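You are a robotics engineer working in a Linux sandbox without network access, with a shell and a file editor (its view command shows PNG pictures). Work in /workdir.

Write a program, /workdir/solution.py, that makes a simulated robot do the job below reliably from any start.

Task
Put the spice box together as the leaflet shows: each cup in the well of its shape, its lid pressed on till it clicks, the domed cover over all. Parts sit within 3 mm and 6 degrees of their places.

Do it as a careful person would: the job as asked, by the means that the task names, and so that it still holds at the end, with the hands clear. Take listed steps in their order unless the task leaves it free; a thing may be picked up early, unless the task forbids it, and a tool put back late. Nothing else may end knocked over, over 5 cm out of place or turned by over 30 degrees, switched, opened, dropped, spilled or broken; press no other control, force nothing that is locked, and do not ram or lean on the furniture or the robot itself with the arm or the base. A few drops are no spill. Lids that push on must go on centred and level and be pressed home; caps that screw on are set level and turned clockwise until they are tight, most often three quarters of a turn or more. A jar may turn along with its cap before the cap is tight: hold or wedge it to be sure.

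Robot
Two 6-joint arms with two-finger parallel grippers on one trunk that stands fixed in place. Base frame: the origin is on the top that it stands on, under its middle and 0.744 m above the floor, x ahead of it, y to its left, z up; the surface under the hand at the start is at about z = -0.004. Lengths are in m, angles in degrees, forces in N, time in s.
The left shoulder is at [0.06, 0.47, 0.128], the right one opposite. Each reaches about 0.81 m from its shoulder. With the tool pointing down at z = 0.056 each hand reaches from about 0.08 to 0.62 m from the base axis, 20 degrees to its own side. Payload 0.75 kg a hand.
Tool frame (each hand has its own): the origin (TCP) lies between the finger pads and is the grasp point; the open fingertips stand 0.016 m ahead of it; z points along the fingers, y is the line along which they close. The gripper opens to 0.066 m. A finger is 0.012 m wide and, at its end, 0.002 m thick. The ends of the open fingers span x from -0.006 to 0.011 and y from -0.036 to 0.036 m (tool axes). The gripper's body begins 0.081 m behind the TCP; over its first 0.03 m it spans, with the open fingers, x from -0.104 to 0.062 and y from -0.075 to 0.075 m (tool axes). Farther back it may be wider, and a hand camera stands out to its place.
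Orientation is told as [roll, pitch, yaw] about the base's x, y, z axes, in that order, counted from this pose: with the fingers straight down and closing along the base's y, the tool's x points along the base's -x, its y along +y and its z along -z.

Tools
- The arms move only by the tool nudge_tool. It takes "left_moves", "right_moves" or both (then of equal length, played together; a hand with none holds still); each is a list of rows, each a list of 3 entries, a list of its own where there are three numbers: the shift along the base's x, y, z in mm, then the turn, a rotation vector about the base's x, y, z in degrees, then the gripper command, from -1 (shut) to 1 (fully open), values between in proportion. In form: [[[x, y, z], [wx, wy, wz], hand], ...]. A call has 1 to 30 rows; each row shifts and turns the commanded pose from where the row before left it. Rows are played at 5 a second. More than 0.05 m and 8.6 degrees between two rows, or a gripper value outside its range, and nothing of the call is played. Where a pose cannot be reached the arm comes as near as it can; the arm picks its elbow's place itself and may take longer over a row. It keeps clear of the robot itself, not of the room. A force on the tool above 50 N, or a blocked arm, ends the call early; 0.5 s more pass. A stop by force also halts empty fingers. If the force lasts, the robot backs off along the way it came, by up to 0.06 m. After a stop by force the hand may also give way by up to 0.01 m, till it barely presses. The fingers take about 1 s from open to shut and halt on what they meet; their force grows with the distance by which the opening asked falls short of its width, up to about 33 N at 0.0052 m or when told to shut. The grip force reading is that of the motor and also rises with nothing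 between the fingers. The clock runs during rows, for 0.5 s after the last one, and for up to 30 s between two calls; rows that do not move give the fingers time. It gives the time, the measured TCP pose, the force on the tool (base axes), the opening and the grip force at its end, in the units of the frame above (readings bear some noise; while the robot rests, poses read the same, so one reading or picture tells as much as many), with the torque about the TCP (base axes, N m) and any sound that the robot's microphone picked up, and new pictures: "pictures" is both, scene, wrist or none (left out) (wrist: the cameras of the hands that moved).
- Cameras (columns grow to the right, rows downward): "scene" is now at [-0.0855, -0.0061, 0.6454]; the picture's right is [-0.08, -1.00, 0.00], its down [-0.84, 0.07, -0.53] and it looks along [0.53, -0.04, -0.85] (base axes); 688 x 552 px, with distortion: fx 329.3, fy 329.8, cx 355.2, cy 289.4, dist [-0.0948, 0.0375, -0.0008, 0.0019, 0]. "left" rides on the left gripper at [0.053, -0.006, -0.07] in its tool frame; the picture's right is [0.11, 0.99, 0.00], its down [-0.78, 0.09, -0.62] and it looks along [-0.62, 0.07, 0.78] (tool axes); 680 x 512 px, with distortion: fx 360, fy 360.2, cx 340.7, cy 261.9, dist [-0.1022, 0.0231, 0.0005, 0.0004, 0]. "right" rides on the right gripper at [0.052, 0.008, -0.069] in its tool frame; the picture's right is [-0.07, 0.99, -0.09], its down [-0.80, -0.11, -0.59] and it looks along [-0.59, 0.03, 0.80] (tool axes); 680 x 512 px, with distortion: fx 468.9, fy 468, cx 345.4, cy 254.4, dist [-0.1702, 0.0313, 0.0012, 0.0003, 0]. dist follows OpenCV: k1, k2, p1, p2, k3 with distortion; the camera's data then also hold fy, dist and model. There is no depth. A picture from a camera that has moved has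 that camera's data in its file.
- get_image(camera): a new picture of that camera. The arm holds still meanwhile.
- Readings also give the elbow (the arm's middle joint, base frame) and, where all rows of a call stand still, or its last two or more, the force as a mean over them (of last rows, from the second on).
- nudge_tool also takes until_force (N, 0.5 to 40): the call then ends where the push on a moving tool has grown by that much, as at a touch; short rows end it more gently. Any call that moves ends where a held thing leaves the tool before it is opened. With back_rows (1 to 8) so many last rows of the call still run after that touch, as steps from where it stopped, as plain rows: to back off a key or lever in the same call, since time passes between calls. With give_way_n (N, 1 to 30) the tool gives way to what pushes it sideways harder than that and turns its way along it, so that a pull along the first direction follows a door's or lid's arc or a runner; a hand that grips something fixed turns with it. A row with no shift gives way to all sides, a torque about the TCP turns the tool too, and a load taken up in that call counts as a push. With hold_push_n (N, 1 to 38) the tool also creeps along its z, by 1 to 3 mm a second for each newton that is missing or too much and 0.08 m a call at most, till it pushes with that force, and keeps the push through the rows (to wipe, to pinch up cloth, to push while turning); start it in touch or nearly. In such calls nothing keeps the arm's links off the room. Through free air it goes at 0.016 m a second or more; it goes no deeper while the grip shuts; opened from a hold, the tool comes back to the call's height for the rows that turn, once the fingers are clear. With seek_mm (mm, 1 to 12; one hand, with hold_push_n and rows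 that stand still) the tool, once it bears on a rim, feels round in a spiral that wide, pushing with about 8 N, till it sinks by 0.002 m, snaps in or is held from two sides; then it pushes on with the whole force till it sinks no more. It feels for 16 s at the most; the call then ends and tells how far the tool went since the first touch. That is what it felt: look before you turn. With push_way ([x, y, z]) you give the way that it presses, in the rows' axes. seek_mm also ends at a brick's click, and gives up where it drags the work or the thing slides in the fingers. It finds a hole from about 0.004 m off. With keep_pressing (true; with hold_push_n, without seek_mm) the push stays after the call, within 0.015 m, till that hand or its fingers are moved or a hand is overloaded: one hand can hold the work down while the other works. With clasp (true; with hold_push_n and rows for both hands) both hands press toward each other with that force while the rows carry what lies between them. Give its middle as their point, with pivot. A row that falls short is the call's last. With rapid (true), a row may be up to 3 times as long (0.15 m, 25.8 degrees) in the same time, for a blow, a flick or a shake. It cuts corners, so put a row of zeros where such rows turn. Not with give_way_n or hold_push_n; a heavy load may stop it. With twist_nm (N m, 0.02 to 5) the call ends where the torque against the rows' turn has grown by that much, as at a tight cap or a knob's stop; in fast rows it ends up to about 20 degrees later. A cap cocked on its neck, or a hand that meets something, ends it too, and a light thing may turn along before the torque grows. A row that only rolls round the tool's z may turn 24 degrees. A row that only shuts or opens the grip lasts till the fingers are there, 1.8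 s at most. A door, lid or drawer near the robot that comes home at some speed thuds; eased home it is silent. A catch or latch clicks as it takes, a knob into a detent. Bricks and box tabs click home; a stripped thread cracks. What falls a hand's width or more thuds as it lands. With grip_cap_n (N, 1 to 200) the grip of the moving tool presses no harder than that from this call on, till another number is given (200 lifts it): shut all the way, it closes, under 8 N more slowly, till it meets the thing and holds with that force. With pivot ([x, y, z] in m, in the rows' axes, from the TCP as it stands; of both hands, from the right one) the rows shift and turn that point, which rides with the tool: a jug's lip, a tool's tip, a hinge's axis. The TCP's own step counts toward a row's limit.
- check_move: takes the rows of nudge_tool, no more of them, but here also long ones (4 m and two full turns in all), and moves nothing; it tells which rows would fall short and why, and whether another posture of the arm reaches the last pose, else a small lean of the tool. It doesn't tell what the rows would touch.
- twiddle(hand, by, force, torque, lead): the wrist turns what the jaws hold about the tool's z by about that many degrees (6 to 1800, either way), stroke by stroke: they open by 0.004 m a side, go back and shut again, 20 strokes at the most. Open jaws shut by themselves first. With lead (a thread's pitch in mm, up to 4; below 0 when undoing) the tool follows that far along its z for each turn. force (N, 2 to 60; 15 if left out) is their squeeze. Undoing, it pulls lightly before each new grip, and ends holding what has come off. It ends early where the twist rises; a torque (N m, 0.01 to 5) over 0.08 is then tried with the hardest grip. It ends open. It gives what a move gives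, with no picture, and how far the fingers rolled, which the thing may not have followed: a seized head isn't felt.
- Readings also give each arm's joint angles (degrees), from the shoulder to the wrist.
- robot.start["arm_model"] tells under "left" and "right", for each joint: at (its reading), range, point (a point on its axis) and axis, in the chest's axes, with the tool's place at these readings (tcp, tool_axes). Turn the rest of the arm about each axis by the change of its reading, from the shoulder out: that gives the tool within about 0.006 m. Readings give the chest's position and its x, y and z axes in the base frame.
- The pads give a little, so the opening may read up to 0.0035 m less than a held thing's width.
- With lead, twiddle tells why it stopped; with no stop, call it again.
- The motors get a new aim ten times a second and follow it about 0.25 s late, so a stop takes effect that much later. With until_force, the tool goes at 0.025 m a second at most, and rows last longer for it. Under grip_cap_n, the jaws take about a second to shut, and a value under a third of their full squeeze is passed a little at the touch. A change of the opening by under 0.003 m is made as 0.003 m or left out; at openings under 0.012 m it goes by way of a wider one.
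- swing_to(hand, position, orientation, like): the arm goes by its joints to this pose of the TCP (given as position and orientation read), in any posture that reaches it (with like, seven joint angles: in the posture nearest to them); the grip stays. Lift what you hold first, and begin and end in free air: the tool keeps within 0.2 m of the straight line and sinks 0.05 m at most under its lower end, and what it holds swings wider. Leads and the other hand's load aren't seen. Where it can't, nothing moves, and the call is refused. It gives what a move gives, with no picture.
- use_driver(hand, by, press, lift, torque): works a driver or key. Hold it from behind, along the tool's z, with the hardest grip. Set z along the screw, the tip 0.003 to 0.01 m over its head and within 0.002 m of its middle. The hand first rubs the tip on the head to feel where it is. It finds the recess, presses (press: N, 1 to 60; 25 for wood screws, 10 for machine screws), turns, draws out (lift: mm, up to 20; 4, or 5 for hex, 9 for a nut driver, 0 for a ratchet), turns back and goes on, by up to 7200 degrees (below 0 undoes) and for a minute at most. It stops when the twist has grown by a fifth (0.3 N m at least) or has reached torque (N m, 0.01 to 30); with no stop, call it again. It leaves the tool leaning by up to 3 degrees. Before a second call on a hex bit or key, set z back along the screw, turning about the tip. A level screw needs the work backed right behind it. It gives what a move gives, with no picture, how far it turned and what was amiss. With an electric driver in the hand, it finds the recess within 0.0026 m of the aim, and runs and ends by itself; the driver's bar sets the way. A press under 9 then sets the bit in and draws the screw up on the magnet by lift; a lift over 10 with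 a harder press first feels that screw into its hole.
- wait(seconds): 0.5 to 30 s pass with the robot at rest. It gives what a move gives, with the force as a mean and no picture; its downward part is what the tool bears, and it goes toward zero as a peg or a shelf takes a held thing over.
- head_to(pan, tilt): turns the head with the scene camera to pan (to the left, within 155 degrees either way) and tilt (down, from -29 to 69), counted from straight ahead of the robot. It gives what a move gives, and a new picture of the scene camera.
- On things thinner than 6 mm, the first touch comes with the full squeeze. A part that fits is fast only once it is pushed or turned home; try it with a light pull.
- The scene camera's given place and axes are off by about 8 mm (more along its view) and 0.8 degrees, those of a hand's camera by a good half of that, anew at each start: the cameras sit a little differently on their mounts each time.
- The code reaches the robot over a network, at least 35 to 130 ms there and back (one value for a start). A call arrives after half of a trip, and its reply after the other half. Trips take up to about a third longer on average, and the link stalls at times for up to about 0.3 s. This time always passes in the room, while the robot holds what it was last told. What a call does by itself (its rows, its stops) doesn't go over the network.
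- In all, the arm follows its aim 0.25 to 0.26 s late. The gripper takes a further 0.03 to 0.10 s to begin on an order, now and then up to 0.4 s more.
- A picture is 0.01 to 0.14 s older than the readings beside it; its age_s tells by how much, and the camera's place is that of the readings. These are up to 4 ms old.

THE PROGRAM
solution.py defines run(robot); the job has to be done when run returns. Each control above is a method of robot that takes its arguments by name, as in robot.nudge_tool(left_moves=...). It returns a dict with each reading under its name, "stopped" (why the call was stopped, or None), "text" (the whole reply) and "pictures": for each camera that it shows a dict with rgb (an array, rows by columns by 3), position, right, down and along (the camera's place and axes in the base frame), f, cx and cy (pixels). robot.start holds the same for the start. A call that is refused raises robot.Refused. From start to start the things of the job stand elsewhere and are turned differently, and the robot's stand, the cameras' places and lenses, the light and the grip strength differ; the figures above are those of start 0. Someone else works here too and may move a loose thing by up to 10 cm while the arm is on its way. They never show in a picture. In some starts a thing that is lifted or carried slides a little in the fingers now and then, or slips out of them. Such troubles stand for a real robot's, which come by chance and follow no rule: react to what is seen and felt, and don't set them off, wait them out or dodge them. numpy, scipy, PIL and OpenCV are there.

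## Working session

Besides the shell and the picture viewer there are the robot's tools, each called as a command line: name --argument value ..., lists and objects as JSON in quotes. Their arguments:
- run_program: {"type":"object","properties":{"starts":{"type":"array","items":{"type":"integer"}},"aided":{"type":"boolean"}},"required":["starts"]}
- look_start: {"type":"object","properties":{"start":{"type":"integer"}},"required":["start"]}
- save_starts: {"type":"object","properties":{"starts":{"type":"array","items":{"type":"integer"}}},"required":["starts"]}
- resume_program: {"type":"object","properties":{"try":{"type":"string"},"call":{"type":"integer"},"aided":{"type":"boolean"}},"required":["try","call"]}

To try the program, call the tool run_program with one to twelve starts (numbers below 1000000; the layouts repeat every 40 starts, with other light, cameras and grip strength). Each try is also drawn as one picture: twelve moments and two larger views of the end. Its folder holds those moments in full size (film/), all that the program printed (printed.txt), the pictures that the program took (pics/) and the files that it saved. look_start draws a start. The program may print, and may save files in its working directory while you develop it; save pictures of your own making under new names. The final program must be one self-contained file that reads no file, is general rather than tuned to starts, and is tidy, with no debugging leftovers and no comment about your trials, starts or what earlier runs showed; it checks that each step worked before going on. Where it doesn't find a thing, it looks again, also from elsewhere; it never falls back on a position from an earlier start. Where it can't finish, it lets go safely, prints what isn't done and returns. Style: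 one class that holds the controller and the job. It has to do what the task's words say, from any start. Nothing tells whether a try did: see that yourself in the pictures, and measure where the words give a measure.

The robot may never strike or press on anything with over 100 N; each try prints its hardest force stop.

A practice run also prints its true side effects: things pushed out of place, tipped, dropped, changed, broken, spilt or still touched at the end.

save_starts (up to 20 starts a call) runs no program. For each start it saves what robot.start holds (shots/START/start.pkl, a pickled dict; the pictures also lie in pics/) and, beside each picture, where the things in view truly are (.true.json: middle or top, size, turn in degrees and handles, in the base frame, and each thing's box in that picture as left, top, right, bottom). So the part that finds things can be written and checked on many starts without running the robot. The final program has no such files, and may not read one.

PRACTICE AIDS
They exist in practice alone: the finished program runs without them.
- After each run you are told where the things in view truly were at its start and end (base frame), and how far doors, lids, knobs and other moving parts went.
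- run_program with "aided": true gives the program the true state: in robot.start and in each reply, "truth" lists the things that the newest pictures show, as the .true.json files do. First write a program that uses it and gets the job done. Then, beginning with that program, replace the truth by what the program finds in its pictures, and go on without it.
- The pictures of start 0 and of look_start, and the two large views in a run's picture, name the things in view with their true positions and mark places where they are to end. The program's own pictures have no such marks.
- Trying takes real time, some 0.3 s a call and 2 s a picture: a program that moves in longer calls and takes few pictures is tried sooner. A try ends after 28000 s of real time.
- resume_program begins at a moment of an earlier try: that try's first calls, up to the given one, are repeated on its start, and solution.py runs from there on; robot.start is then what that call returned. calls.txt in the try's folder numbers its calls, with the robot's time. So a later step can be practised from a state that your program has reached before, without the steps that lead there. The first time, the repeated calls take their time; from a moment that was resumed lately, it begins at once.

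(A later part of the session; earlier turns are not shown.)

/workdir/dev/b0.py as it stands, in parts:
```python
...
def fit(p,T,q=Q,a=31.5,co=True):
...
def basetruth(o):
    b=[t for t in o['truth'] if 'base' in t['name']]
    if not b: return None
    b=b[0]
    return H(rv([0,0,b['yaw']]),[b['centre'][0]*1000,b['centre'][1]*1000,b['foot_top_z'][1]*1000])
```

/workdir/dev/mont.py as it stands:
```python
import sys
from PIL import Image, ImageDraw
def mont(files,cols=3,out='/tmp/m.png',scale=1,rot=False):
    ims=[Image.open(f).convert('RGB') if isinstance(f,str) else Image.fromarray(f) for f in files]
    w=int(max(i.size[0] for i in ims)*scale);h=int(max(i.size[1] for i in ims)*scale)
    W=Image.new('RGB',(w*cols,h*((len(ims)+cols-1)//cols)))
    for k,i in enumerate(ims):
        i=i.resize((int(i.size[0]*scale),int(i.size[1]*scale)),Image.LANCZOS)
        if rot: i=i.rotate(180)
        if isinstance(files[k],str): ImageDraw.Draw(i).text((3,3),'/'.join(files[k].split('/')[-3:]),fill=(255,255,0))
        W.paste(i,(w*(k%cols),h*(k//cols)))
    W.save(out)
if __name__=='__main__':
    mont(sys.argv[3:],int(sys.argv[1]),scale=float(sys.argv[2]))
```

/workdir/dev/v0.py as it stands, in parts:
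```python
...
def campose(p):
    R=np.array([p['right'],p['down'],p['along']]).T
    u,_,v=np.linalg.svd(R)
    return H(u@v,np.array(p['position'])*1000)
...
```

```bash
cd /workdir; cat > dev/xlib.py <<'E'
import numpy as np, pickle, cv2
from scipy.spatial.transform import Rotation as Rot
np.set_printoptions(suppress=True,linewidth=200,precision=2)
R0=np.diag([-1.,1,-1])
inv=np.linalg.inv
def rpy(o): return Rot.from_euler('xyz',o,degrees=True).as_matrix()@R0
def rv(v): return Rot.from_rotvec(v,degrees=True).as_matrix()
def logr(R): return Rot.from_matrix(R).as_rotvec(degrees=True)
def H(R=np.eye(3),t=(0,0,0)):
    T=np.eye(4);T[:3,:3]=R;T[:3,3]=t;return T
def ap(T,X): return X@T[:3,:3].T+T[:3,3]
L1,L2,L3=305.94,300.,199.7
SH={'left':np.array([60,470,128.]),'right':np.array([60,-470,128.])}
def Rz(a): return H(rv([0,0,a]))
def Ry(a): return H(rv([0,a,0]))
def Rx(a): return H(rv([a,0,0]))
def Tz(a): return H(t=[0,0,a])
def fk(h,q): return H(t=SH[h])@Rz(q[0])@Ry(q[1])@Tz(L1)@Ry(q[2])@Tz(L2)@Rz(q[3])@Ry(q[4])@Rz(q[5])@Tz(L3)
def ik(h,T):
    w=T[:3,3]-L3*T[:3,2]-SH[h];r=np.hypot(w[0],w[1])
    c=(w@w-L1*L1-L2*L2)/(2*L1*L2);b=np.arccos(np.clip(c,-1,1))
    q=np.degrees([np.arctan2(w[1],w[0]),np.arctan2(r,w[2])-np.arctan2(L2*np.sin(b),L1+L2*np.cos(b)),b])
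    M=(Rz(q[0])@Ry(q[1]+q[2]))[:3,:3].T@T[:3,:3]
    return np.r_[q,np.degrees([np.arctan2(M[1,2],M[0,2]),np.arccos(np.clip(M[2,2],-1,1)),np.arctan2(M[2,1],-M[2,0])])]
LO=np.array([-150,-85,22,-100,20,-165]);HI=np.array([150,78,160,100,120,165])
def okq(q): return (q>LO).all() and (q<HI).all()
BODY=np.array([[x,y,z] for x in(-104,-20,75) for y in(-75,0,75) for z in(-81,-140)]+[[0,y,16] for y in(-36,0,36)]+[[0,y,-40] for y in(-70,70)]+[[60,0,-50],[0,0,-200]],float)
class X:
    def __init__(s,robot):
        s.r=robot; s.last=robot.start; s.log=[('start',{},robot.start,{})]
        s.g={'left':1.,'right':1.}; s.T={}
        s.C={h:s.pose(h) for h in SH}
        s.mount={}
        for h in SH:
            p=robot.start['pictures'][h];R=np.array([p['right'],p['down'],p['along']]).T;u,_,v=np.linalg.svd(R)
            s.mount[h]=inv(s.pose(h))@H(u@v,np.array(p['position'])*1000)
        s.note(robot.start)
    def note(s,o):
        for t in o.get('truth',[]): s.T[t['name']]=t
    def obj(s,n):
        t=s.T[n];return H(rv([0,0,t['yaw']]),[t['centre'][0]*1000,t['centre'][1]*1000,t['foot_top_z'][0]*1000])
    def clear(s,T):
        P=ap(T,BODY);Lf=ap(inv(s.obj('leaflet')),P);sz=np.array(s.T['leaflet']['size'])*1000
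        d1=np.maximum.reduce([abs(Lf[:,0])-sz[0]/2,Lf[:,2]-sz[2],(abs(Lf[:,1])-sz[1]/2*(1-Lf[:,2]/sz[2]))*.94]).min()
        c=P-s.obj('domed cover')[:3,3];r=np.hypot(c[:,0],c[:,1])
        d2=np.maximum(r-80,c[:,2]-100+r*.5).min()
        d3=(np.hypot(P[:,0],P[:,1])-40).min()
        return min(d1,d2,d3)
    def call(s,name,tag='',**k):
        try: o=getattr(s.r,name)(**k)
        except s.r.Refused as e:
            print('REFUSED',name,e); return None
        if 'left_position' in o or 'right_position' in o: s.last=o
        s.log.append((name+':'+tag,k,o,dict(s.C)))
        s.note(o)
        if o.get('stopped'): print('STOPPED',name,tag,o['stopped'])
        return o
    def pose(s,h): return H(rpy(s.last[h+'_orientation']),np.array(s.last[h+'_position'])*1000)
    def play(s,h,poses,tag='',**k):
        while poses:
            rows=[]
            for T in poses[:30]:
                C=s.C[h];rows.append([(T[:3,3]-C[:3,3]).tolist(),logr(T[:3,:3]@C[:3,:3].T).tolist(),s.g[h]]);s.C[h]=T
            poses=poses[30:]
            o=s.call('nudge_tool',tag,**{h+'_moves':rows},**k)
        return o
    def jpath(s,h,T):
        a=ik(h,s.C[h]);b=ik(h,T)
        n=int(max(1,np.ceil(max(np.linalg.norm(T[:3,3]-s.C[h][:3,3])/25,np.linalg.norm(b-a)/5.5,abs(b-a)[0]/4))))
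        return [fk(h,a+(b-a)*i/n) for i in range(1,n+1)]
    def lpath(s,h,T,step=20,astep=6):
        C=s.C[h];d=T[:3,3]-C[:3,3];w=logr(T[:3,:3]@C[:3,:3].T)
        n=int(max(1,np.ceil(max(np.linalg.norm(d)/step,np.linalg.norm(w)/astep))))
        return [H(rv(w*i/n)@C[:3,:3],C[:3,3]+d*i/n) for i in range(1,n+1)]
    def jgo(s,h,T,**k): p=s.jpath(h,T); return s.play(h,p+[T],**k)
    def lgo(s,h,T,step=20,still=1,**k): p=s.lpath(h,T,step); return s.play(h,p+[T]*still,**k)
    def park(s,h):
        q=ik(h,s.C[h]);s.jgo(h,fk(h,[q[0],-15,105,0,90,0]));s.jgo(h,fk(h,[10 if h=='left' else -10,-15,105,0,90,0]))
    def pic(s,c,tag=''):
        return s.call('get_image',tag,camera=c)
    def save(s):
        for l in s.log:
            for p in l[2]['pictures'].values():
                if 'rgb' in p: p['png']=cv2.imencode('.png',p.pop('rgb'))[1]
        pickle.dump(s.log,open('log.pkl','wb'))
E
cat > dev/x2.py <<'E'
def run(robot):
    x=X(robot); rng=np.random.default_rng(1)
    try:
        for h in SH: print(ik(h,x.pose(h)),x.last[h+'_joint angles']); x.park(h)
        x.call('head_to','scene',pan=0,tilt=60)
        for h in SH:
            n=0
            for it in range(20000):
                B=x.obj('spice box base')
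                R=rv([*rng.uniform(-35,35,2),0])@rv([0,0,rng.uniform(-180,180)])@R0
                Cm=H(R)@x.mount[h]
                d=Cm[:3,:3]@np.array([0,-0.15,1])
                T=H(R,B[:3,3]-d*rng.uniform(170,330)-Cm[:3,3])
                if not okq(ik(h,T)) or d[2]>-0.55: continue
                p=x.jpath(h,T)
                if min(min(x.clear(t),ap(t,BODY)[:,2].min()-35) for t in p)<25: continue
                x.jgo(h,T,tag='cal',pictures='wrist'); n+=1
                print(h,ik(h,T),ik(h,T)-ik(h,x.pose(h)))
                if n>=22: break
            x.park(h)
    finally:
        x.save()
E
cat dev/xlib.py dev/x2.py > solution.py
```

```text
(no output)
```

run_program --starts '[0,1,6,12]' --aided true

```text
start 0: the program ran to its end; ended at 248 s after 61 calls; force stops 0; side effects: none; picture: runs/003_start0/film.png
truly, at the start (base frame, m): spice box base middle [0.155, -0.007, 0.003], turned 12.0 degrees; round spice cup middle [0.219, 0.346, 0.012], turned -72.0 degrees; square spice cup middle [0.09, 0.151, 0.012], turned 101.0 degrees; hexagonal spice cup middle [0.314, 0.013, 0.012], turned 30.0 degrees; oval spice cup middle [0.294, 0.22, 0.012], turned -147.0 degrees; domed cover middle [0.272, -0.248, 0.043], turned -70.0 degrees; round copper lid middle [0.17, 0.233, 0.005], turned 120.0 degrees; square copper lid middle [0.152, -0.274, 0.005], turned 27.0 degrees; hexagonal copper lid middle [0.305, -0.045, 0.005], turned 57.0 degrees; oval copper lid middle [0.051, -0.289, 0.005], turned 82.0 degrees; leaflet middle [0.508, 0.073, 0.126], turned -91.0 degrees
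truly, at the end (base frame, m): spice box base middle [0.155, -0.007, 0.003], turned 12.0 degrees; round spice cup middle [0.219, 0.346, 0.012], turned -72.0 degrees; square spice cup middle [0.09, 0.151, 0.012], turned 101.0 degrees; hexagonal spice cup middle [0.314, 0.013, 0.012], turned 30.0 degrees; oval spice cup middle [0.294, 0.22, 0.012], turned -147.0 degrees; domed cover middle [0.272, -0.248, 0.043], turned -70.0 degrees; round copper lid middle [0.17, 0.233, 0.005], turned 120.0 degrees; square copper lid middle [0.152, -0.274, 0.005], turned 27.0 degrees; hexagonal copper lid middle [0.305, -0.045, 0.005], turned 57.0 degrees; oval copper lid middle [0.051, -0.289, 0.005], turned 82.0 degrees
6  13.31] [-0.64 -0.66 -0.14  1.04 -0.43 -0.35]
left [-61.28  14.78 106.2  -35.59  51.47  27.  ] [ 0.    0.55 -0.56  0.8  -0.21 -0.42]
left [-53.25  35.79  62.7  -22.39  77.97 143.67] [ 0.41 -0.77  0.24 -0.31 -1.77  0.67]
left [-83.99   4.46  96.72  -3.92  65.93 -33.49] [-0.11 -0.07 -0.58 -0.09  0.37  0.25]
left [-56.04  41.63  62.75 -22.5   89.27  77.29] [-0.11 -0.17 -0.97  0.57 -0.58  0.42]
left [-70.77  19.34  82.99 -14.74  76.68  -6.04] [-0.53 -0.63 -0.35  0.49 -0.01 -0.38]
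left [-53.96  11.48 105.12 -35.9   63.01  34.53] [ 0.06 -0.62 -0.16  0.41 -0.44  0.34]
right [ 73.8   47.2   47.75  -2.    92.95 -81.06] [ 0.3  -0.99  2.06 -0.8  -3.77  0.13]
right [ 69.84  13.08 100.75   5.57  51.06 -36.53] [ 0.84 -0.49  1.03 -2.2  -2.53  2.62]
right [ 74.02  18.52  72.23  -8.08  83.88 -57.31] [ 0.87 -0.5   1.57 -1.61 -3.05  0.69]
right [ 44.    31.08  75.18  29.53  92.9  -43.11] [ 0.34  0.11  1.07 -0.83 -2.   -0.32]
right [  71.64   17.77   97.7     5.14   39.48 -112.94] [ 0.23 -1.26  2.49  0.13 -4.75 -0.41]
right [55.89 27.76 87.35 42.42 73.51 48.91] [-0.23  1.53 -1.32  0.3   0.5  -0.57]
right [ 65.94  59.4   31.9   15.77 115.36  -6.89] [ 0.82  0.48 -0.8  -1.76 -0.44 -1.19]
right [ 63.97  28.66  79.46  30.73  62.81 144.12] [-0.95 -1.1   1.66  2.74 -1.87 -2.55]
right [56.17 16.96 87.43 39.59 76.35 65.67] [-0.47  0.31 -0.1   0.58  0.42 -1.9 ]
right [ 63.42  41.05  57.18  10.53  90.21 -67.87] [ 0.65 -0.83  1.66 -1.12 -3.17 -0.5 ]
right [  62.88   37.61   71.03   24.5    67.95 -153.86] [-0.11 -2.01  2.57  1.65 -3.61 -2.24]
right [ 84.59  -3.08 117.05 -23.11  43.68 -10.13] [ 1.5   0.23  1.28 -4.26 -1.8   4.85]
right [62.42  7.31 93.81 35.41 64.4  91.57] [-0.96  0.74  0.19  2.07 -0.24 -2.06]
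right [ 42.17  22.32  85.6   28.76  84.16 -56.14] [ 0.56 -0.26  0.66 -1.2  -2.43 -0.61]
right [ 66.84  49.53  49.09   9.87  95.54 -60.26] [ 0.55 -0.72  1.32 -1.22 -2.8  -0.44]
right [ 73.13   4.76 101.33  16.71  60.53  45.03] [ 0.57  0.15  0.4  -0.09 -0.87  0.37]
right [ 71.    61.89  26.57  20.91 111.22 108.71] [-0.56  0.68 -0.64  0.97 -0.14 -0.43]
right [  61.85   38.31   46.75    7.87   91.57 -114.15] [-0.23 -3.75  4.95 -0.21 -4.96 -0.8 ]
right [ 70.24  44.39  42.2   22.07 103.44  89.9 ] [-0.06  0.46 -0.09  0.95 -0.14 -0.53]
right [ 72.86  32.68  54.61  -1.69 102.09 -26.31] [ 0.86 -2.08  2.45 -1.48 -2.25 -0.3 ]
right [ 52.33  36.2   68.85  27.31  93.66 -24.2 ] [ 0.37  0.22  0.63 -1.01 -1.4   0.  ]
right [79.77 28.48 77.49 -2.85 76.13 14.98] [ 0.5  -0.24  0.08 -1.29 -0.37  0.85]

start 1: the program ran to its end; ended at 278 s after 66 calls; force stops 0; side effects: none; picture: runs/003_start1/film.png
truly, at the start (base frame, m): spice box base middle [0.331, -0.061, 0.002], turned -82.0 degrees; round spice cup middle [0.442, -0.034, 0.011], turned 119.0 degrees; square spice cup middle [0.195, 0.066, 0.011], turned -110.0 degrees; hexagonal spice cup middle [0.474, 0.017, 0.011], turned 148.0 degrees; oval spice cup middle [0.385, 0.142, 0.011], turned 175.0 degrees; domed cover middle [0.334, -0.351, 0.042], turned 45.0 degrees; round copper lid middle [0.134, -0.328, 0.004], turned 97.0 degrees; square copper lid middle [0.357, 0.293, 0.004], turned -139.0 degrees; hexagonal copper lid middle [0.282, -0.193, 0.004], turned 69.0 degrees; oval copper lid middle [0.161, -0.228, 0.004], turned -7.0 degrees; leaflet middle [0.603, -0.193, 0.127], turned -103.0 degrees
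truly, at the end (base frame, m): spice box base middle [0.331, -0.061, 0.002], turned -82.0 degrees; round spice cup middle [0.442, -0.034, 0.011], turned 119.0 degrees; square spice cup middle [0.195, 0.066, 0.011], turned -110.0 degrees; hexagonal spice cup middle [0.474, 0.017, 0.011], turned 148.0 degrees; oval spice cup middle [0.385, 0.142, 0.011], turned 175.0 degrees; domed cover middle [0.334, -0.351, 0.042], turned 45.0 degrees; round copper lid middle [0.134, -0.328, 0.004], turned 97.0 degrees; square copper lid middle [0.357, 0.293, 0.004], turned -139.0 degrees; hexagonal copper lid middle [0.282, -0.193, 0.004], turned 69.0 degrees; oval copper lid middle [0.161, -0.228, 0.004], turned -7.0 degrees
0.33 -0.13  0.71  0.78 -0.53 -0.33]
left [-47.46  43.74  62.24 -24.05  64.93  70.29] [-0.05 -2.42  2.83  0.51 -3.78  0.81]
left [-37.35  39.37  56.6  -27.79  87.91  44.62] [ 0.02 -1.92  0.55  0.85 -1.85  0.27]
left [-65.4   48.7   37.73  12.92  88.77  52.09] [-0.4  -1.79  3.84  1.84 -4.19 -0.69]
left [-59.74  57.75  33.91 -11.84  85.26 -58.52] [ 0.45  0.9  -1.31 -0.14  0.69 -0.25]
left [-57.95  47.89  34.   -10.24  99.3  -16.71] [ 0.12 -1.87  0.76  1.22 -0.83  0.81]
left [-70.41  31.35  74.61   3.41  51.11 -87.6 ] [ 0.08 -0.62 -0.05 -1.01  0.11  0.62]
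right [ 55.25  24.62  82.84  12.96  53.65 130.93] [-0.45 -0.39  0.5   2.03 -1.43 -1.46]
right [ 75.11  21.11  86.45 -18.71  54.08 147.75] [-0.52 -1.43  0.78  1.   -1.45 -0.62]
right [  59.47   47.41   48.39  -12.55   84.99 -110.03] [-0.02 -1.07  1.21 -0.71 -2.51  0.3 ]
right [  71.78   29.18   82.86  -34.93   54.29 -123.84] [-0.01 -1.86  1.38 -1.26 -2.48  0.79]
right [66.42 17.76 81.7   1.32 67.22 96.14] [-1.02 -0.9  -0.86  1.28 -0.27 -0.83]
right [ 76.91  36.73  67.17 -24.31  69.77 164.73] [-0.15 -0.48  0.36  0.4  -2.05  0.41]
right [ 43.62  42.28  48.41  13.43 105.7   -6.07] [-0.04  0.14 -0.72 -0.41  0.09 -0.68]
right [  58.26   15.24   95.59   -7.05   36.15 -154.75] [ 0.1  -1.54  1.52  0.43 -2.99 -0.93]
right [ 63.46  62.31  25.04  -8.54 117.01  34.7 ] [ 0.3   1.5  -3.29 -0.34  1.69  0.26]
right [59.51 16.65 75.4  11.31 77.03 85.68] [-0.86 -0.79  0.18  1.31  0.01 -0.61]
right [ 66.49  26.2   60.56  -0.63  76.16 142.94] [-0.04 -0.58  0.54  1.13 -1.91 -0.35]
right [ 35.99  38.92  68.91  21.58  77.3  -79.64] [ 0.3  -0.28  0.64 -0.58 -1.33 -0.02]
right [ 47.47  -5.54 125.88  -2.68  23.16 -55.46] [ 1.46  0.01  0.7  -4.78 -2.01  5.7 ]
right [  80.77   52.5    34.53  -33.7    92.56 -161.38] [ 0.09 -1.75  2.5  -0.16 -2.91  0.82]
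right [ 52.71   4.98 108.98  -1.1   46.33 -16.37] [ 0.46 -0.22  0.16 -1.78 -0.83  2.27]
right [41.94 22.45 83.73 33.15 70.58 64.69] [-0.72  0.92 -1.23  1.22  0.51 -0.82]
right [60.66 18.68 85.96 -2.85 71.06 26.2 ] [ 0.43 -0.16 -0.62 -0.51  0.4   0.05]
right [ 36.49  25.12  82.4   16.67  68.28 -72.98] [ 0.09 -0.31 -0.07 -0.66 -1.39  0.03]
right [ 72.06  49.37  32.09 -34.27 106.09 -82.45] [ 0.55 -1.47  2.33 -1.03 -2.25  1.15]
right [  53.46   55.14   33.45   -4.66   98.11 -101.81] [ 0.14 -1.08  2.23 -0.7  -2.64  0.06]
right [ 41.56  21.65  90.    13.05  57.57 -67.87] [ 0.11 -1.23  0.79 -0.88 -1.66  1.34]
right [ 47.85  24.98  63.55  -4.86  83.1  -83.73] [ 0.72 -0.74  0.61 -1.08 -2.02  0.2 ]

start 6: the program ran to its end; ended at 268 s after 65 calls; force stops 0; side effects: none; picture: runs/003_start6/film.png
truly, at the start (base frame, m): spice box base middle [0.232, 0.006, 0.006], turned -35.0 degrees; round spice cup middle [0.239, 0.284, 0.015], turned -23.0 degrees; square spice cup middle [0.312, 0.231, 0.015], turned 158.0 degrees; hexagonal spice cup middle [0.058, 0.147, 0.015], turned 103.0 degrees; oval spice cup middle [0.415, -0.025, 0.015], turned 26.0 degrees; domed cover middle [0.35, -0.286, 0.046], turned 85.0 degrees; round copper lid middle [0.069, -0.342, 0.008], turned -85.0 degrees; square copper lid middle [0.343, -0.144, 0.008], turned -118.0 degrees; hexagonal copper lid middle [0.2, -0.289, 0.008], turned -74.0 degrees; oval copper lid middle [0.118, 0.326, 0.008], turned -95.0 degrees; leaflet middle [0.559, -0.049, 0.132], turned -96.0 degrees
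truly, at the end (base frame, m): spice box base middle [0.232, 0.006, 0.006], turned -35.0 degrees; round spice cup middle [0.239, 0.284, 0.015], turned -23.0 degrees; square spice cup middle [0.312, 0.231, 0.015], turned 158.0 degrees; hexagonal spice cup middle [0.058, 0.147, 0.015], turned 103.0 degrees; oval spice cup middle [0.415, -0.025, 0.015], turned 26.0 degrees; domed cover middle [0.35, -0.286, 0.046], turned 85.0 degrees; round copper lid middle [0.069, -0.342, 0.008], turned -85.0 degrees; square copper lid middle [0.343, -0.144, 0.008], turned -118.0 degrees; hexagonal copper lid middle [0.2, -0.289, 0.008], turned -74.0 degrees; oval copper lid middle [0.118, 0.326, 0.008], turned -95.0 degrees
9 -82.17] [-0.08  1.01 -1.26 -0.59  0.58  0.04]
left [-53.89   8.59 105.07 -11.95  39.42  99.85] [-0.37 -0.82  2.12  0.5  -4.38 -0.4 ]
left [-52.95  37.    65.4  -13.45  81.77  73.19] [-0.26 -0.62  1.14  0.77 -3.24 -0.4 ]
left [-73.41  52.86  33.05  16.57 107.49  62.15] [-0.61 -1.61  3.27  1.51 -3.56 -1.3 ]
left [-55.25  37.39  73.11 -28.65  77.38 -17.65] [ 0.04 -0.   -0.92  0.62  0.35 -0.42]
left [ -45.22   37.79   52.93  -38.64   81.94 -145.38] [ 0.73 -0.04  0.99 -2.36 -1.69  1.64]
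left [-45.19  33.59  58.32 -44.49  89.85 -96.8 ] [ 0.53 -0.19  0.19 -1.55  0.4   1.89]
right [  63.67   39.78   64.22   10.6    69.55 -143.  ] [ 0.49 -1.11  1.44 -0.15 -3.28 -0.04]
right [ 85.4    2.25 104.36 -29.36  56.6  -12.11] [ 1.13 -0.39  0.68 -2.17 -0.15  2.5 ]
right [ 89.58  -1.57 114.72 -41.74  49.13  -5.24] [ 1.24 -0.03  0.6  -2.58  0.23  3.17]
right [ 52.59  26.39  80.08  31.42  59.72 161.93] [-0.47 -0.91  1.41  1.8  -2.52 -1.48]
right [ 68.99  23.44  84.28   7.17  51.09 147.17] [-0.08 -1.96  2.02  1.49 -2.81 -1.79]
right [ 74.79  50.68  41.55 -11.87  91.73 -95.85] [ 0.85 -1.63  2.5  -1.24 -2.82  0.59]
right [ 77.91  23.5   71.22  -1.51  71.98 108.3 ] [-0.03 -1.6   1.1   1.46 -1.23 -0.5 ]
right [ 57.51  48.18  37.01  17.35 107.3    9.42] [ 0.02  0.18 -0.79  0.03  0.36 -0.5 ]
right [71.03 21.48 67.03  8.76 78.51 97.91] [ 0.02 -1.69  1.34  1.12 -1.14 -0.31]
right [ 78.12  27.37  57.21  -4.08  78.81 154.72] [ 0.14 -1.25  1.56  0.86 -2.65  0.  ]
right [ 53.07  34.42  72.3   22.42  72.19 -63.54] [ 0.41 -0.35  0.79 -0.97 -1.18  0.53]
right [ 44.58  50.33  32.28  21.95 105.54 -90.75] [ 0.25 -2.41  3.51 -1.15 -3.08 -0.97]
right [ 69.2   22.74  96.7    7.85  33.12 148.3 ] [ 0.09 -1.48  1.69  2.15 -2.87 -1.79]
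right [ 82.31  -1.07 117.84 -35.25  37.96   0.62] [ 1.56 -0.18  0.72 -3.25  0.11  3.63]
right [ 75.79  11.29  97.36 -10.35  53.85  10.92] [ 0.43  0.68 -1.01 -0.71  0.31  1.65]
right [54.69 21.58 85.22 32.54 63.41 75.48] [-0.41  0.11 -0.28  1.55 -0.17 -1.25]
right [75.45 28.2  69.58 -3.78 78.75 40.79] [ 0.38  0.38 -0.91  0.13  0.35  0.  ]
right [ 56.61  22.1   82.61  14.02  65.83 -51.92] [ 0.59 -1.43  0.85 -0.92 -1.26  0.74]
right [ 68.53  56.91  28.31  -2.78 102.45 -86.78] [ 0.86 -1.49  2.29 -1.27 -2.53  0.17]
right [ 62.54  20.89  87.41   7.38  57.33 -44.12] [ 0.64 -1.02  0.44 -1.48 -1.05  2.07]
right [ 68.82  26.36  59.36  -7.52  88.17 -63.15] [ 1.13 -0.39  0.45 -1.56 -1.3   0.85]
right [ 41.11  48.17  42.79  30.02 107.61 -37.92] [ 0.36 -0.08 -0.62 -0.73 -0.15 -0.2 ]

start 12: the program ran to its end; ended at 295 s after 69 calls; force stops 0; side effects: none; picture: runs/003_start12/film.png
truly, at the start (base frame, m): spice box base middle [0.298, 0.051, 0.006], turned -83.0 degrees; round spice cup middle [0.146, 0.258, 0.015], turned 134.0 degrees; square spice cup middle [0.448, 0.435, 0.015], turned -82.0 degrees; hexagonal spice cup middle [0.384, 0.225, 0.015], turned -9.0 degrees; oval spice cup middle [0.472, 0.156, 0.015], turned 99.0 degrees; domed cover middle [0.451, -0.231, 0.047], turned 161.0 degrees; round copper lid middle [0.097, -0.228, 0.008], turned 140.0 degrees; square copper lid middle [0.108, 0.034, 0.008], turned 139.0 degrees; hexagonal copper lid middle [0.433, 0.285, 0.008], turned -95.0 degrees; oval copper lid middle [0.396, -0.058, 0.008], turned -109.0 degrees; leaflet middle [0.64, 0.098, 0.121], turned -85.0 degrees
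truly, at the end (base frame, m): spice box base middle [0.298, 0.051, 0.006], turned -83.0 degrees; round spice cup middle [0.146, 0.258, 0.015], turned 134.0 degrees; square spice cup middle [0.448, 0.435, 0.015], turned -82.0 degrees; hexagonal spice cup middle [0.384, 0.225, 0.015], turned -9.0 degrees; oval spice cup middle [0.472, 0.156, 0.015], turned 99.0 degrees; domed cover middle [0.451, -0.231, 0.047], turned 161.0 degrees; round copper lid middle [0.097, -0.228, 0.008], turned 140.0 degrees; square copper lid middle [0.108, 0.034, 0.008], turned 139.0 degrees; hexagonal copper lid middle [0.433, 0.285, 0.008], turned -95.0 degrees; oval copper lid middle [0.396, -0.058, 0.008], turned -109.0 degrees
81] [ 0.3  -0.04 -0.68 -1.49 -0.44  0.  ]
left [-72.99  28.5   72.41  10.86  86.28 -31.71] [-0.28 -0.61 -0.73  0.54  0.5   0.4 ]
left [-61.15  41.44  36.65  13.   114.81  47.65] [-0.03 -0.75  0.89  1.06 -1.47  0.07]
left [-46.98  14.66 106.67 -28.09  26.78 155.01] [ 0.22 -0.78  1.01 -2.56 -2.64  2.94]
left [-40.4   54.28  38.5  -19.16  94.9  129.71] [ 0.23 -1.02  0.84  0.05 -1.99  0.33]
left [-50.46  28.42  80.59  -5.    63.12  85.55] [-0.41 -1.64  0.9   0.51 -2.   -0.77]
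left [-58.88  48.81  33.29 -15.8  109.79 -73.22] [-0.21  0.77 -2.19 -0.55  0.74 -0.49]
right [58.25 43.51 60.54 19.22 68.03 13.9 ] [ 0.12  1.03 -1.3  -0.74 -0.2   0.4 ]
right [  76.43   18.97   75.94  -28.09   57.22 -127.53] [-0.03 -2.05  3.05 -0.75 -4.22  0.78]
right [  64.36   39.1    56.09   -2.78   63.92 -162.47] [-0.77 -0.77  2.04  1.37 -3.9  -1.13]
right [  57.58   57.06   34.58   10.67   82.82 -146.75] [-0.56 -1.62  3.13  1.2  -4.29 -0.69]
right [ 75.18  32.93  55.52 -10.85  66.82 155.33] [-0.53 -1.89  1.98  1.66 -2.64 -0.88]
right [ 76.47   9.39  99.65 -27.41  50.41 -19.98] [ 0.75 -0.34  1.69 -3.34 -2.28  3.2 ]
right [ 78.3    5.8  110.83 -40.99  39.74 -12.92] [ 0.93  0.24  1.25 -4.98 -1.64  5.44]
right [ 47.9   45.63  50.31  29.87  71.11 163.47] [-0.67  0.03  0.83  2.57 -2.21 -1.66]
right [ 62.43  40.37  57.08   8.97  62.15 141.31] [-0.51 -1.38  1.07  1.95 -1.86 -2.04]
right [ 78.74  40.56  52.76 -17.49  68.72 146.6 ] [-0.56 -0.97  0.53  1.5  -2.2  -0.62]
right [  78.47   42.55   60.07  -32.95   65.67 -123.79] [-0.06 -0.71  2.28 -0.46 -3.97  0.45]
right [ 72.44  43.03  40.2   -0.18  83.39 102.53] [-0.96  0.01 -0.57  1.28 -0.44 -0.21]
right [  67.58   25.99   81.31  -14.04   41.25 -141.91] [-0.76 -1.37  1.91  0.55 -3.89 -0.54]
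right [66.92 44.13 30.92  9.5  92.44 96.02] [-0.11  1.35 -1.9   1.22  0.32 -0.14]
right [ 50.34  45.51  54.15  21.75  79.73 -63.35] [ 0.16 -0.31  1.65 -0.89 -2.82 -0.56]
right [ 62.15  36.7   73.62  11.04  43.17 140.5 ] [-0.25 -0.51 -0.13  2.42 -1.26 -2.21]
right [ 73.1    8.12 111.81 -32.34  30.8   -8.2 ] [ 0.9   0.3   1.32 -6.06 -2.27  6.29]
right [71.24 21.01 86.48 -8.53 54.28  5.41] [ 0.34  1.26 -1.   -2.19 -0.69  2.43]
right [52.86 39.73 55.69 30.47 74.06 80.21] [-0.44  1.21 -1.63  0.96  0.51 -0.62]
right [72.24 42.38 47.7  -3.51 86.24 37.07] [ 0.37  1.04 -1.53 -0.85  0.32 -0.11]
right [ 53.46  31.93  69.12  14.17  70.12 -54.18] [ 0.41 -1.43  1.4  -0.83 -2.72  0.02]
right [ 58.6   30.35  74.88   8.23  60.88 -47.99] [ 0.8  -0.86  0.93 -1.75 -2.65  1.52]
```

```bash
cd /workdir; ls runs; cat runs/*3_start0/printed.txt
```

```text
002_start0
003_start0
003_start1
003_start12
003_start6
[-36.08   1.29  69.95   0.04 109.9  -35.96] [36.1, -10.0, 0.0, 81.2, 0.0, 109.9, 36.0]
[ 64.47  54.1   17.19   0.11 110.1   63.99] [64.5, 42.9, 0.0, 28.4, 0.1, 110.2, 64.0]
left [-77.4   33.11  65.77   2.54  67.11 163.93] [ 0.08 -0.91  0.66 -0.49 -2.43  0.74]
left [-63.78  15.56 106.61 -28.79  29.8  148.06] [ 0.14 -0.99  0.93 -1.24 -2.47  0.46]
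left [-56.8   38.65  65.82 -20.98  78.38 118.45] [ 0.19 -0.62  0.09  0.22 -1.78 -0.09]
left [-73.28  24.36  87.12  -1.21  59.48  61.31] [-0.78 -1.23  0.44  1.24 -1.33 -1.23]
left [-69.65   2.4  113.73  -0.21  35.4   76.8 ] [-0.06 -0.65  0.69  1.47 -1.91 -1.25]
left [-63.33  29.56  77.08 -14.28  75.25  64.27] [-0.11 -0.25 -0.45  0.61 -0.96 -0.58]
left [-65.07  34.15  78.69 -30.35  70.85 -24.72] [-0.36  0.7  -1.04  0.03  0.79 -0.37]
left [ -51.22   29.77   68.23  -39.08   72.52 -145.49] [ 0.73 -1.67  0.14 -1.79 -0.94  1.12]
left [-52.37  28.92  67.32 -44.85  81.73 -98.86] [-0.04 -0.97 -0.43 -1.43  0.25  1.67]
left [-66.53  39.36  57.14  -7.06  80.81 126.43] [-0.46 -0.94  0.7   0.21 -2.34  0.46]
left [-64.03  17.31 104.85 -25.86  43.92  61.75] [-0.23 -0.85  0.15  0.84 -1.45 -1.15]
left [-51.53   5.11 104.62 -29.86  69.22  38.99] [-0.2  -0.37 -0.48  0.58 -0.25 -0.93]
left [-76.86  33.46  76.7  -11.54  63.77 -71.74] [ 0.05  0.65 -1.68 -0.62  0.56  0.59]
left [ -53.46   38.84   55.45  -42.11   85.16 -118.81] [ 0.49 -0.08 -0.3  -1.6  -0.48  0.68]
left [-60.41  36.49  70.95 -33.65  84.7  -19.7 ] [-0.39 -0.58 -1.04  0.16  0.78  0.5 ]
left [-75.44  13.93  99.35  -5.25  54.06  13.31] [-0.64 -0.66 -0.14  1.04 -0.43 -0.35]
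left [-61.28  14.78 106.2  -35.59  51.47  27.  ] [ 0.    0.55 -0.56  0.8  -0.21 -0.42]
left [-53.25  35.79  62.7  -22.39  77.97 143.67] [ 0.41 -0.77  0.24 -0.31 -1.77  0.67]
left [-83.99   4.46  96.72  -3.92  65.93 -33.49] [-0.11 -0.07 -0.58 -0.09  0.37  0.25]
left [-56.04  41.63  62.75 -22.5   89.27  77.29] [-0.11 -0.17 -0.97  0.57 -0.58  0.42]
left [-70.77  19.34  82.99 -14.74  76.68  -6.04] [-0.53 -0.63 -0.35  0.49 -0.01 -0.38]
left [-53.96  11.48 105.12 -35.9   63.01  34.53] [ 0.06 -0.62 -0.16  0.41 -0.44  0.34]
right [ 73.8   47.2   47.75  -2.    92.95 -81.06] [ 0.3  -0.99  2.06 -0.8  -3.77  0.13]
right [ 69.84  13.08 100.75   5.57  51.06 -36.53] [ 0.84 -0.49  1.03 -2.2  -2.53  2.62]
right [ 74.02  18.52  72.23  -8.08  83.88 -57.31] [ 0.87 -0.5   1.57 -1.61 -3.05  0.69]
right [ 44.    31.08  75.18  29.53  92.9  -43.11] [ 0.34  0.11  1.07 -0.83 -2.   -0.32]
right [  71.64   17.77   97.7     5.14   39.48 -112.94] [ 0.23 -1.26  2.49  0.13 -4.75 -0.41]
right [55.89 27.76 87.35 42.42 73.51 48.91] [-0.23  1.53 -1.32  0.3   0.5  -0.57]
right [ 65.94  59.4   31.9   15.77 115.36  -6.89] [ 0.82  0.48 -0.8  -1.76 -0.44 -1.19]
right [ 63.97  28.66  79.46  30.73  62.81 144.12] [-0.95 -1.1   1.66  2.74 -1.87 -2.55]
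right [56.17 16.96 87.43 39.59 76.35 65.67] [-0.47  0.31 -0.1   0.58  0.42 -1.9 ]
right [ 63.42  41.05  57.18  10.53  90.21 -67.87] [ 0.65 -0.83  1.66 -1.12 -3.17 -0.5 ]
right [  62.88   37.61   71.03   24.5    67.95 -153.86] [-0.11 -2.01  2.57  1.65 -3.61 -2.24]
right [ 84.59  -3.08 117.05 -23.11  43.68 -10.13] [ 1.5   0.23  1.28 -4.26 -1.8   4.85]
right [62.42  7.31 93.81 35.41 64.4  91.57] [-0.96  0.74  0.19  2.07 -0.24 -2.06]
right [ 42.17  22.32  85.6   28.76  84.16 -56.14] [ 0.56 -0.26  0.66 -1.2  -2.43 -0.61]
right [ 66.84  49.53  49.09   9.87  95.54 -60.26] [ 0.55 -0.72  1.32 -1.22 -2.8  -0.44]
right [ 73.13   4.76 101.33  16.71  60.53  45.03] [ 0.57  0.15  0.4  -0.09 -0.87  0.37]
right [ 71.    61.89  26.57  20.91 111.22 108.71] [-0.56  0.68 -0.64  0.97 -0.14 -0.43]
right [  61.85   38.31   46.75    7.87   91.57 -114.15] [-0.23 -3.75  4.95 -0.21 -4.96 -0.8 ]
right [ 70.24  44.39  42.2   22.07 103.44  89.9 ] [-0.06  0.46 -0.09  0.95 -0.14 -0.53]
right [ 72.86  32.68  54.61  -1.69 102.09 -26.31] [ 0.86 -2.08  2.45 -1.48 -2.25 -0.3 ]
right [ 52.33  36.2   68.85  27.31  93.66 -24.2 ] [ 0.37  0.22  0.63 -1.01 -1.4   0.  ]
right [79.77 28.48 77.49 -2.85 76.13 14.98] [ 0.5  -0.24  0.08 -1.29 -0.37  0.85]
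```

```bash
cd /workdir/dev; cat >> v0.py <<'E'
def load(run):
    L=pickle.load(open(f'/workdir/runs/{run}/log.pkl','rb'))
    for l in L:
        for p in l[2]['pictures'].values():
            if 'png' in p: p['rgb']=cv2.imdecode(p.pop('png'),1)
    return L
E
cat > a2.py <<'E'
from b0 import *
from xlib import ik,fk
D=[];ims=[]
for s in (0,1,6,12):
    L=load(f'003_start{s}')
    T0={t['name']:t for t in L[0][2]['truth']}
    sc=(T0['spice box base']['size'][0]+T0['domed cover']['size'][0])/.310
    for i,(n,k,o,C) in enumerate(L):
        if not n.endswith('cal') or (L[i+1][0].endswith('cal') and len(list(k.values())[0])==30): continue
        h,p=list(o['pictures'].items())[0];Tb=basetruth(o)
        if Tb is None: continue
        Cp=campose(p)
        T,E,r,k=fit(p,inv(Cp)@Tb,np.array([17.57,20.36,18.92,22.6,16.1])*sc,31.5*sc)
        Tt=H(rpy(o[h+'_orientation']),np.array(o[h+'_position'])*1000)
        Tr=Tb@inv(T)@inv(Cp)@Tt
        if k>90 and r<.4:
            D.append(dict(s=s,h=h,read=Tt,true=Tr,cmd=C[h],cam=Cp,Tco=T,Tb=Tb,q=o[h+'_joint angles'],F=o[h+'_contact_force'],M=o[h+'_wrist_torque'],E=E,sc=sc,p={a:b for a,b in p.items() if a!='rgb'}))
            e=inv(Tt)@Tr;c=inv(C[h])@Tr
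            if s in(0,): print(s,h,k,round(r,2),ik(h,Tt).round(0),'world',(Tr[:3,3]-Tt[:3,3]).round(1),logr(Tr[:3,:3]@Tt[:3,:3].T).round(1),'tool',logr(e[:3,:3]).round(1),'vs cmd',(Tr[:3,3]-C[h][:3,3]).round(1),logr(c[:3,:3]).round(1))
pickle.dump(D,open('cal.pkl','wb'));print(len(D))
E
python3 a2.py
```

```text
0 left 184 0.31 [-77.  34.  65.   3.  70. 163.] world [ 6.2 -0.2 15.8] [-0.9  3.1  2.1] tool [-2.7 -0.7 -2.7] vs cmd [6.1 5.1 9.8] [-1.5 -3.1 -3.2]
0 left 179 0.32 [-64.  17. 106. -28.  32. 148.] world [12.8  8.7 11.4] [-1.5  3.3  2.7] tool [-1.8 -1.1 -4. ] vs cmd [ 9.1 10.4  5.6] [ 0.2 -2.9 -3.4]
0 left 181 0.39 [-57.  39.  66. -21.  80. 119.] world [11.5  6.2 11.8] [-1.4  2.9  2.3] tool [-1.7 -2.9 -2. ] vs cmd [ 5.9 10.   7.9] [ 0.3 -4.1 -2.1]
0 left 189 0.36 [-70.   3. 113.  -2.  37.  78.] world [ 5.8 15.2  8.5] [-1.7  3.1  2.8] tool [-0.1 -1.9 -4. ] vs cmd [ 2.4 16.3  5.5] [ 1.9 -2.3 -4.1]
0 left 182 0.36 [-65.  33.  80. -30.  70. -24.] world [-1.6  3.1 20.2] [-0.5  2.7  2.3] tool [ 2.5  1.2 -2.4] vs cmd [ 0.6  5.8 20.4] [ 2.8  0.6 -2.5]
0 left 192 0.3 [ -52.   31.   68.  -37.   73. -147.] world [13.9 -0.1 17.2] [-1.6  3.7  1.6] tool [-3.   1.8 -2.5] vs cmd [10.4  1.  -0.1] [-2.8 -1.4 -3.5]
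0 left 192 0.32 [ -52.   30.   68.  -43.   81. -101.] world [ 9.7 -0.9 22.1] [-1.1  3.5  1.4] tool [-0.9  3.2 -2.1] vs cmd [13.2  1.   8.6] [-1.2  1.5 -4.5]
0 left 189 0.32 [-66.  40.  56.  -7.  83. 126.] world [10.1  4.9 13.1] [-1.5  3.1  2. ] tool [-2.3 -2.6 -2. ] vs cmd [10.9 10.8  8.5] [-0.3 -4.2 -3.1]
0 left 183 0.3 [-64.  18. 105. -27.  45.  63.] world [ 2.7 12.9 10.9] [-1.3  2.7  3.2] tool [ 0.6 -2.3 -3.6] vs cmd [-0.7 15.5  5.8] [ 2.5 -1.6 -3.5]
0 left 185 0.35 [-51.   5. 105. -30.  69.  40.] world [-0.1 12.  14.1] [-1.5  2.5  2.5] tool [ 2.  -2.1 -2.5] vs cmd [-2.1 13.4 10.5] [ 2.9 -1.7 -2.3]
0 left 184 0.39 [-77.  33.  78. -11.  63. -72.] world [-5.5 -0.4 17.6] [-0.3  3.   2.6] tool [ 0.7  2.7 -2.9] vs cmd [-5.3  6.4 13.9] [ 0.1  2.2 -3.3]
0 left 192 0.24 [ -54.   39.   56.  -41.   86. -119.] world [10.7 -2.5 20.1] [-1.   3.5  1.4] tool [-1.9  2.8 -1.9] vs cmd [ 8.3  0.6 14.2] [-2.   0.9 -2.4]
0 left 163 0.35 [-61.  14. 107. -36.  52.  27.] world [-1.3 10.2 14.7] [-1.   2.5  2.8] tool [ 1.9 -1.4 -3.1] vs cmd [-4.5 11.8 16.5] [ 2.5 -1.5 -3.2]
0 left 186 0.37 [-54.  37.  62. -22.  80. 143.] world [13.3  4.5 12. ] [-1.7  3.1  1.9] tool [-2.8 -2.  -2.1] vs cmd [7.7 7.2 6.2] [-1.1 -3.7 -2.6]
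0 left 190 0.32 [-84.   5.  97.  -4.  66. -34.] world [-7.9 11.2 14.2] [-0.5  3.   2.2] tool [ 2.2  1.2 -2.8] vs cmd [-7.1 12.6 10.6] [ 2.   1.3 -3.2]
0 left 167 0.33 [-56.  42.  64. -23.  90.  77.] world [ 8.1  8.6 14.2] [-1.1  2.4  2. ] tool [ 0.6 -3.  -1.3] vs cmd [ 3.9 13.   9.9] [ 2.3 -3.2 -2.4]
0 left 189 0.36 [-70.  20.  83. -15.  77.  -6.] world [-4.6  8.6 17. ] [-0.7  2.6  2.2] tool [ 2.7  0.1 -2.2] vs cmd [-2.9 10.  11.2] [ 3.   0.9 -2.7]
0 left 189 0.3 [-54.  12. 105. -36.  63.  34.] world [ 0.   9.8 15.3] [-1.1  2.5  2.7] tool [ 2.1 -1.7 -2.7] vs cmd [-2.7 10.5 11.5] [ 2.8 -0.9 -3.6]
0 right 176 0.21 [ 73.  48.  46.  -1.  97. -81.] world [-5.  11.5  1.9] [ 1.8 -0.8 -0.8] tool [ 2.  -0.2  0.9] vs cmd [-6.7  6.4  5. ] [-0.9 -0.6  1. ]
0 right 189 0.25 [ 69.  14. 100.   8.  54. -39.] world [-0.6  9.2  6.1] [ 1.9 -0.9 -0.6] tool [ 1.5 -1.6  0.3] vs cmd [-2.3  7.2  7.1] [-0.9 -1.1 -0.2]
0 right 192 0.2 [ 73.  19.  71.  -6.  87. -58.] world [-3.8 10.4  4.9] [ 2.2 -0.9 -0.7] tool [ 2.1 -0.9  1. ] vs cmd [-4.3  5.6  8.4] [-0.5 -1.1  1.4]
0 right 190 0.22 [ 44.  31.  74.  30.  95. -43.] world [ 2.5  5.4 -1.9] [ 0.4 -1.8 -1.5] tool [ 1.8 -1.4  0.7] vs cmd [1.7 4.7 6.8] [ 0.6 -1.4  0.7]
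0 right 190 0.22 [  71.   19.   95.    5.   44. -113.] world [-8.4  8.3  7. ] [ 1.7 -0.5 -0.5] tool [1.6 0.7 0.4] vs cmd [-8.1  6.   5.9] [-1.6 -0.5  0.8]
0 right 175 0.32 [56. 26. 89. 42. 73. 49.] world [ 1.1 -2.1 -3.1] [ 0.3 -1.8 -1.5] tool [-1.2 -2.   0.4] vs cmd [-2.3 -6.3  0.6] [-1.4 -2.5  0.5]
0 right 174 0.21 [ 65.  59.  33.  18. 116.  -6.] world [ 1.3  8.  -3.3] [ 1.5 -1.5 -1.4] tool [ 0.6 -2.3  1. ] vs cmd [ 1.6  4.6 -0.1] [-1.4 -2.   2.3]
0 right 186 0.21 [ 65.  30.  78.  28.  65. 147.] world [-6.2 -0.3  3. ] [ 0.7 -1.4 -1.2] tool [-1.6  1.   0.3] vs cmd [-8.4 -0.7 -1.3] [-2.4 -1.7  0.5]
0 right 185 0.38 [57. 17. 88. 39. 76. 68.] world [ 0.8 -3.  -1.8] [ 0.6 -1.4 -1.6] tool [-1.7 -1.3  0.4] vs cmd [-0.7 -2.7 -1.5] [-1.7 -2.   1.7]
0 right 187 0.27 [ 63.  42.  56.  12.  93. -67.] world [-2.1 10.2  1.7] [ 1.5 -1.3 -1.2] tool [ 2.1 -0.6  0.9] vs cmd [-2.4  6.3  5.1] [-0.4 -0.9  1.8]
0 right 172 0.32 [  63.   40.   68.   23.   72. -152.] world [-7.   5.5  4.2] [ 0.8 -1.  -1.1] tool [0.4 1.5 0.5] vs cmd [-6.   2.5 -1.8] [-2.4 -0.6  1.9]
0 right 192 0.26 [ 83.  -3. 116. -19.  45. -15.] world [-5.5  9.9  8.9] [ 2.4 -0.2  0.3] tool [ 1.  -2.2  0.3] vs cmd [-5.   7.9 12.7] [-1.3 -1.8  0.3]
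0 right 192 0.19 [63.  7. 94. 33. 65. 94.] world [-1.4 -3.3 -0.2] [ 1.  -1.4 -1.6] tool [-2.2 -0.6  0.3] vs cmd [-4.2 -5.8  2.2] [-2.3 -2.   0.2]
0 right 191 0.27 [ 42.  23.  85.  30.  87. -56.] world [ 2.4  4.7 -0.1] [ 0.5 -1.7 -1.5] tool [ 2.  -1.   0.6] vs cmd [-0.5  2.7  5. ] [-0.3 -1.   1.6]
0 right 184 0.25 [ 66.  50.  48.  11.  98. -60.] world [-1.9 10.8  0.2] [ 1.6 -1.3 -1.2] tool [ 2.  -0.9  0.9] vs cmd [-2.9  6.8  3.1] [-0.5 -1.   1.6]
0 right 191 0.26 [ 73.   5. 101.  17.  61.  45.] world [2.4 2.1 2.1] [ 1.9 -1.4 -1.2] tool [-1.3 -2.2  0.4] vs cmd [5.  0.7 4.9] [-1.2 -2.1  0.5]
0 right 174 0.34 [ 72.  61.  27.  20. 111. 109.] world [-2.   0.9  1.6] [ 1.1 -1.7 -1.3] tool [-2.1 -0.3  1.1] vs cmd [-4.6 -1.1  3.9] [-2.2 -1.4  1.4]
0 right 192 0.19 [  62.   42.   42.    8.   97. -113.] world [-5.9  8.5  4. ] [ 1.3 -1.  -1.2] tool [1.5 0.9 1. ] vs cmd [-7.5 10.9 -3. ] [-2.  -0.7  1.4]
0 right 192 0.22 [ 70.  44.  42.  21. 104.  90.] world [ 0.2 -0.   0.9] [ 1.4 -1.5 -1.5] tool [-2.2 -0.8  0.9] vs cmd [ 2.2 -2.   3.2] [-2.4 -1.8  1.4]
0 right 191 0.25 [ 72.  35.  52.  -0. 104. -26.] world [0.4 9.5 1.7] [ 2.2 -1.2 -0.9] tool [ 1.3 -2.1  1. ] vs cmd [ 2.7 11.6 -1.4] [-0.9 -1.1  1.9]
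0 right 191 0.23 [ 52.  36.  68.  28.  95. -24.] world [ 2.5  6.  -2.4] [ 0.8 -1.7 -1.5] tool [ 1.3 -1.9  0.7] vs cmd [1.7 5.5 4.8] [ 0.1 -1.9  0.6]
0 right 179 0.26 [79. 29. 77. -2. 77. 14.] world [1.  8.2 3.7] [ 2.5 -1.1 -0.6] tool [-0.1 -2.7  0.7] vs cmd [0.2 7.2 2.1] [-1.2 -1.8  0.6]
168
```

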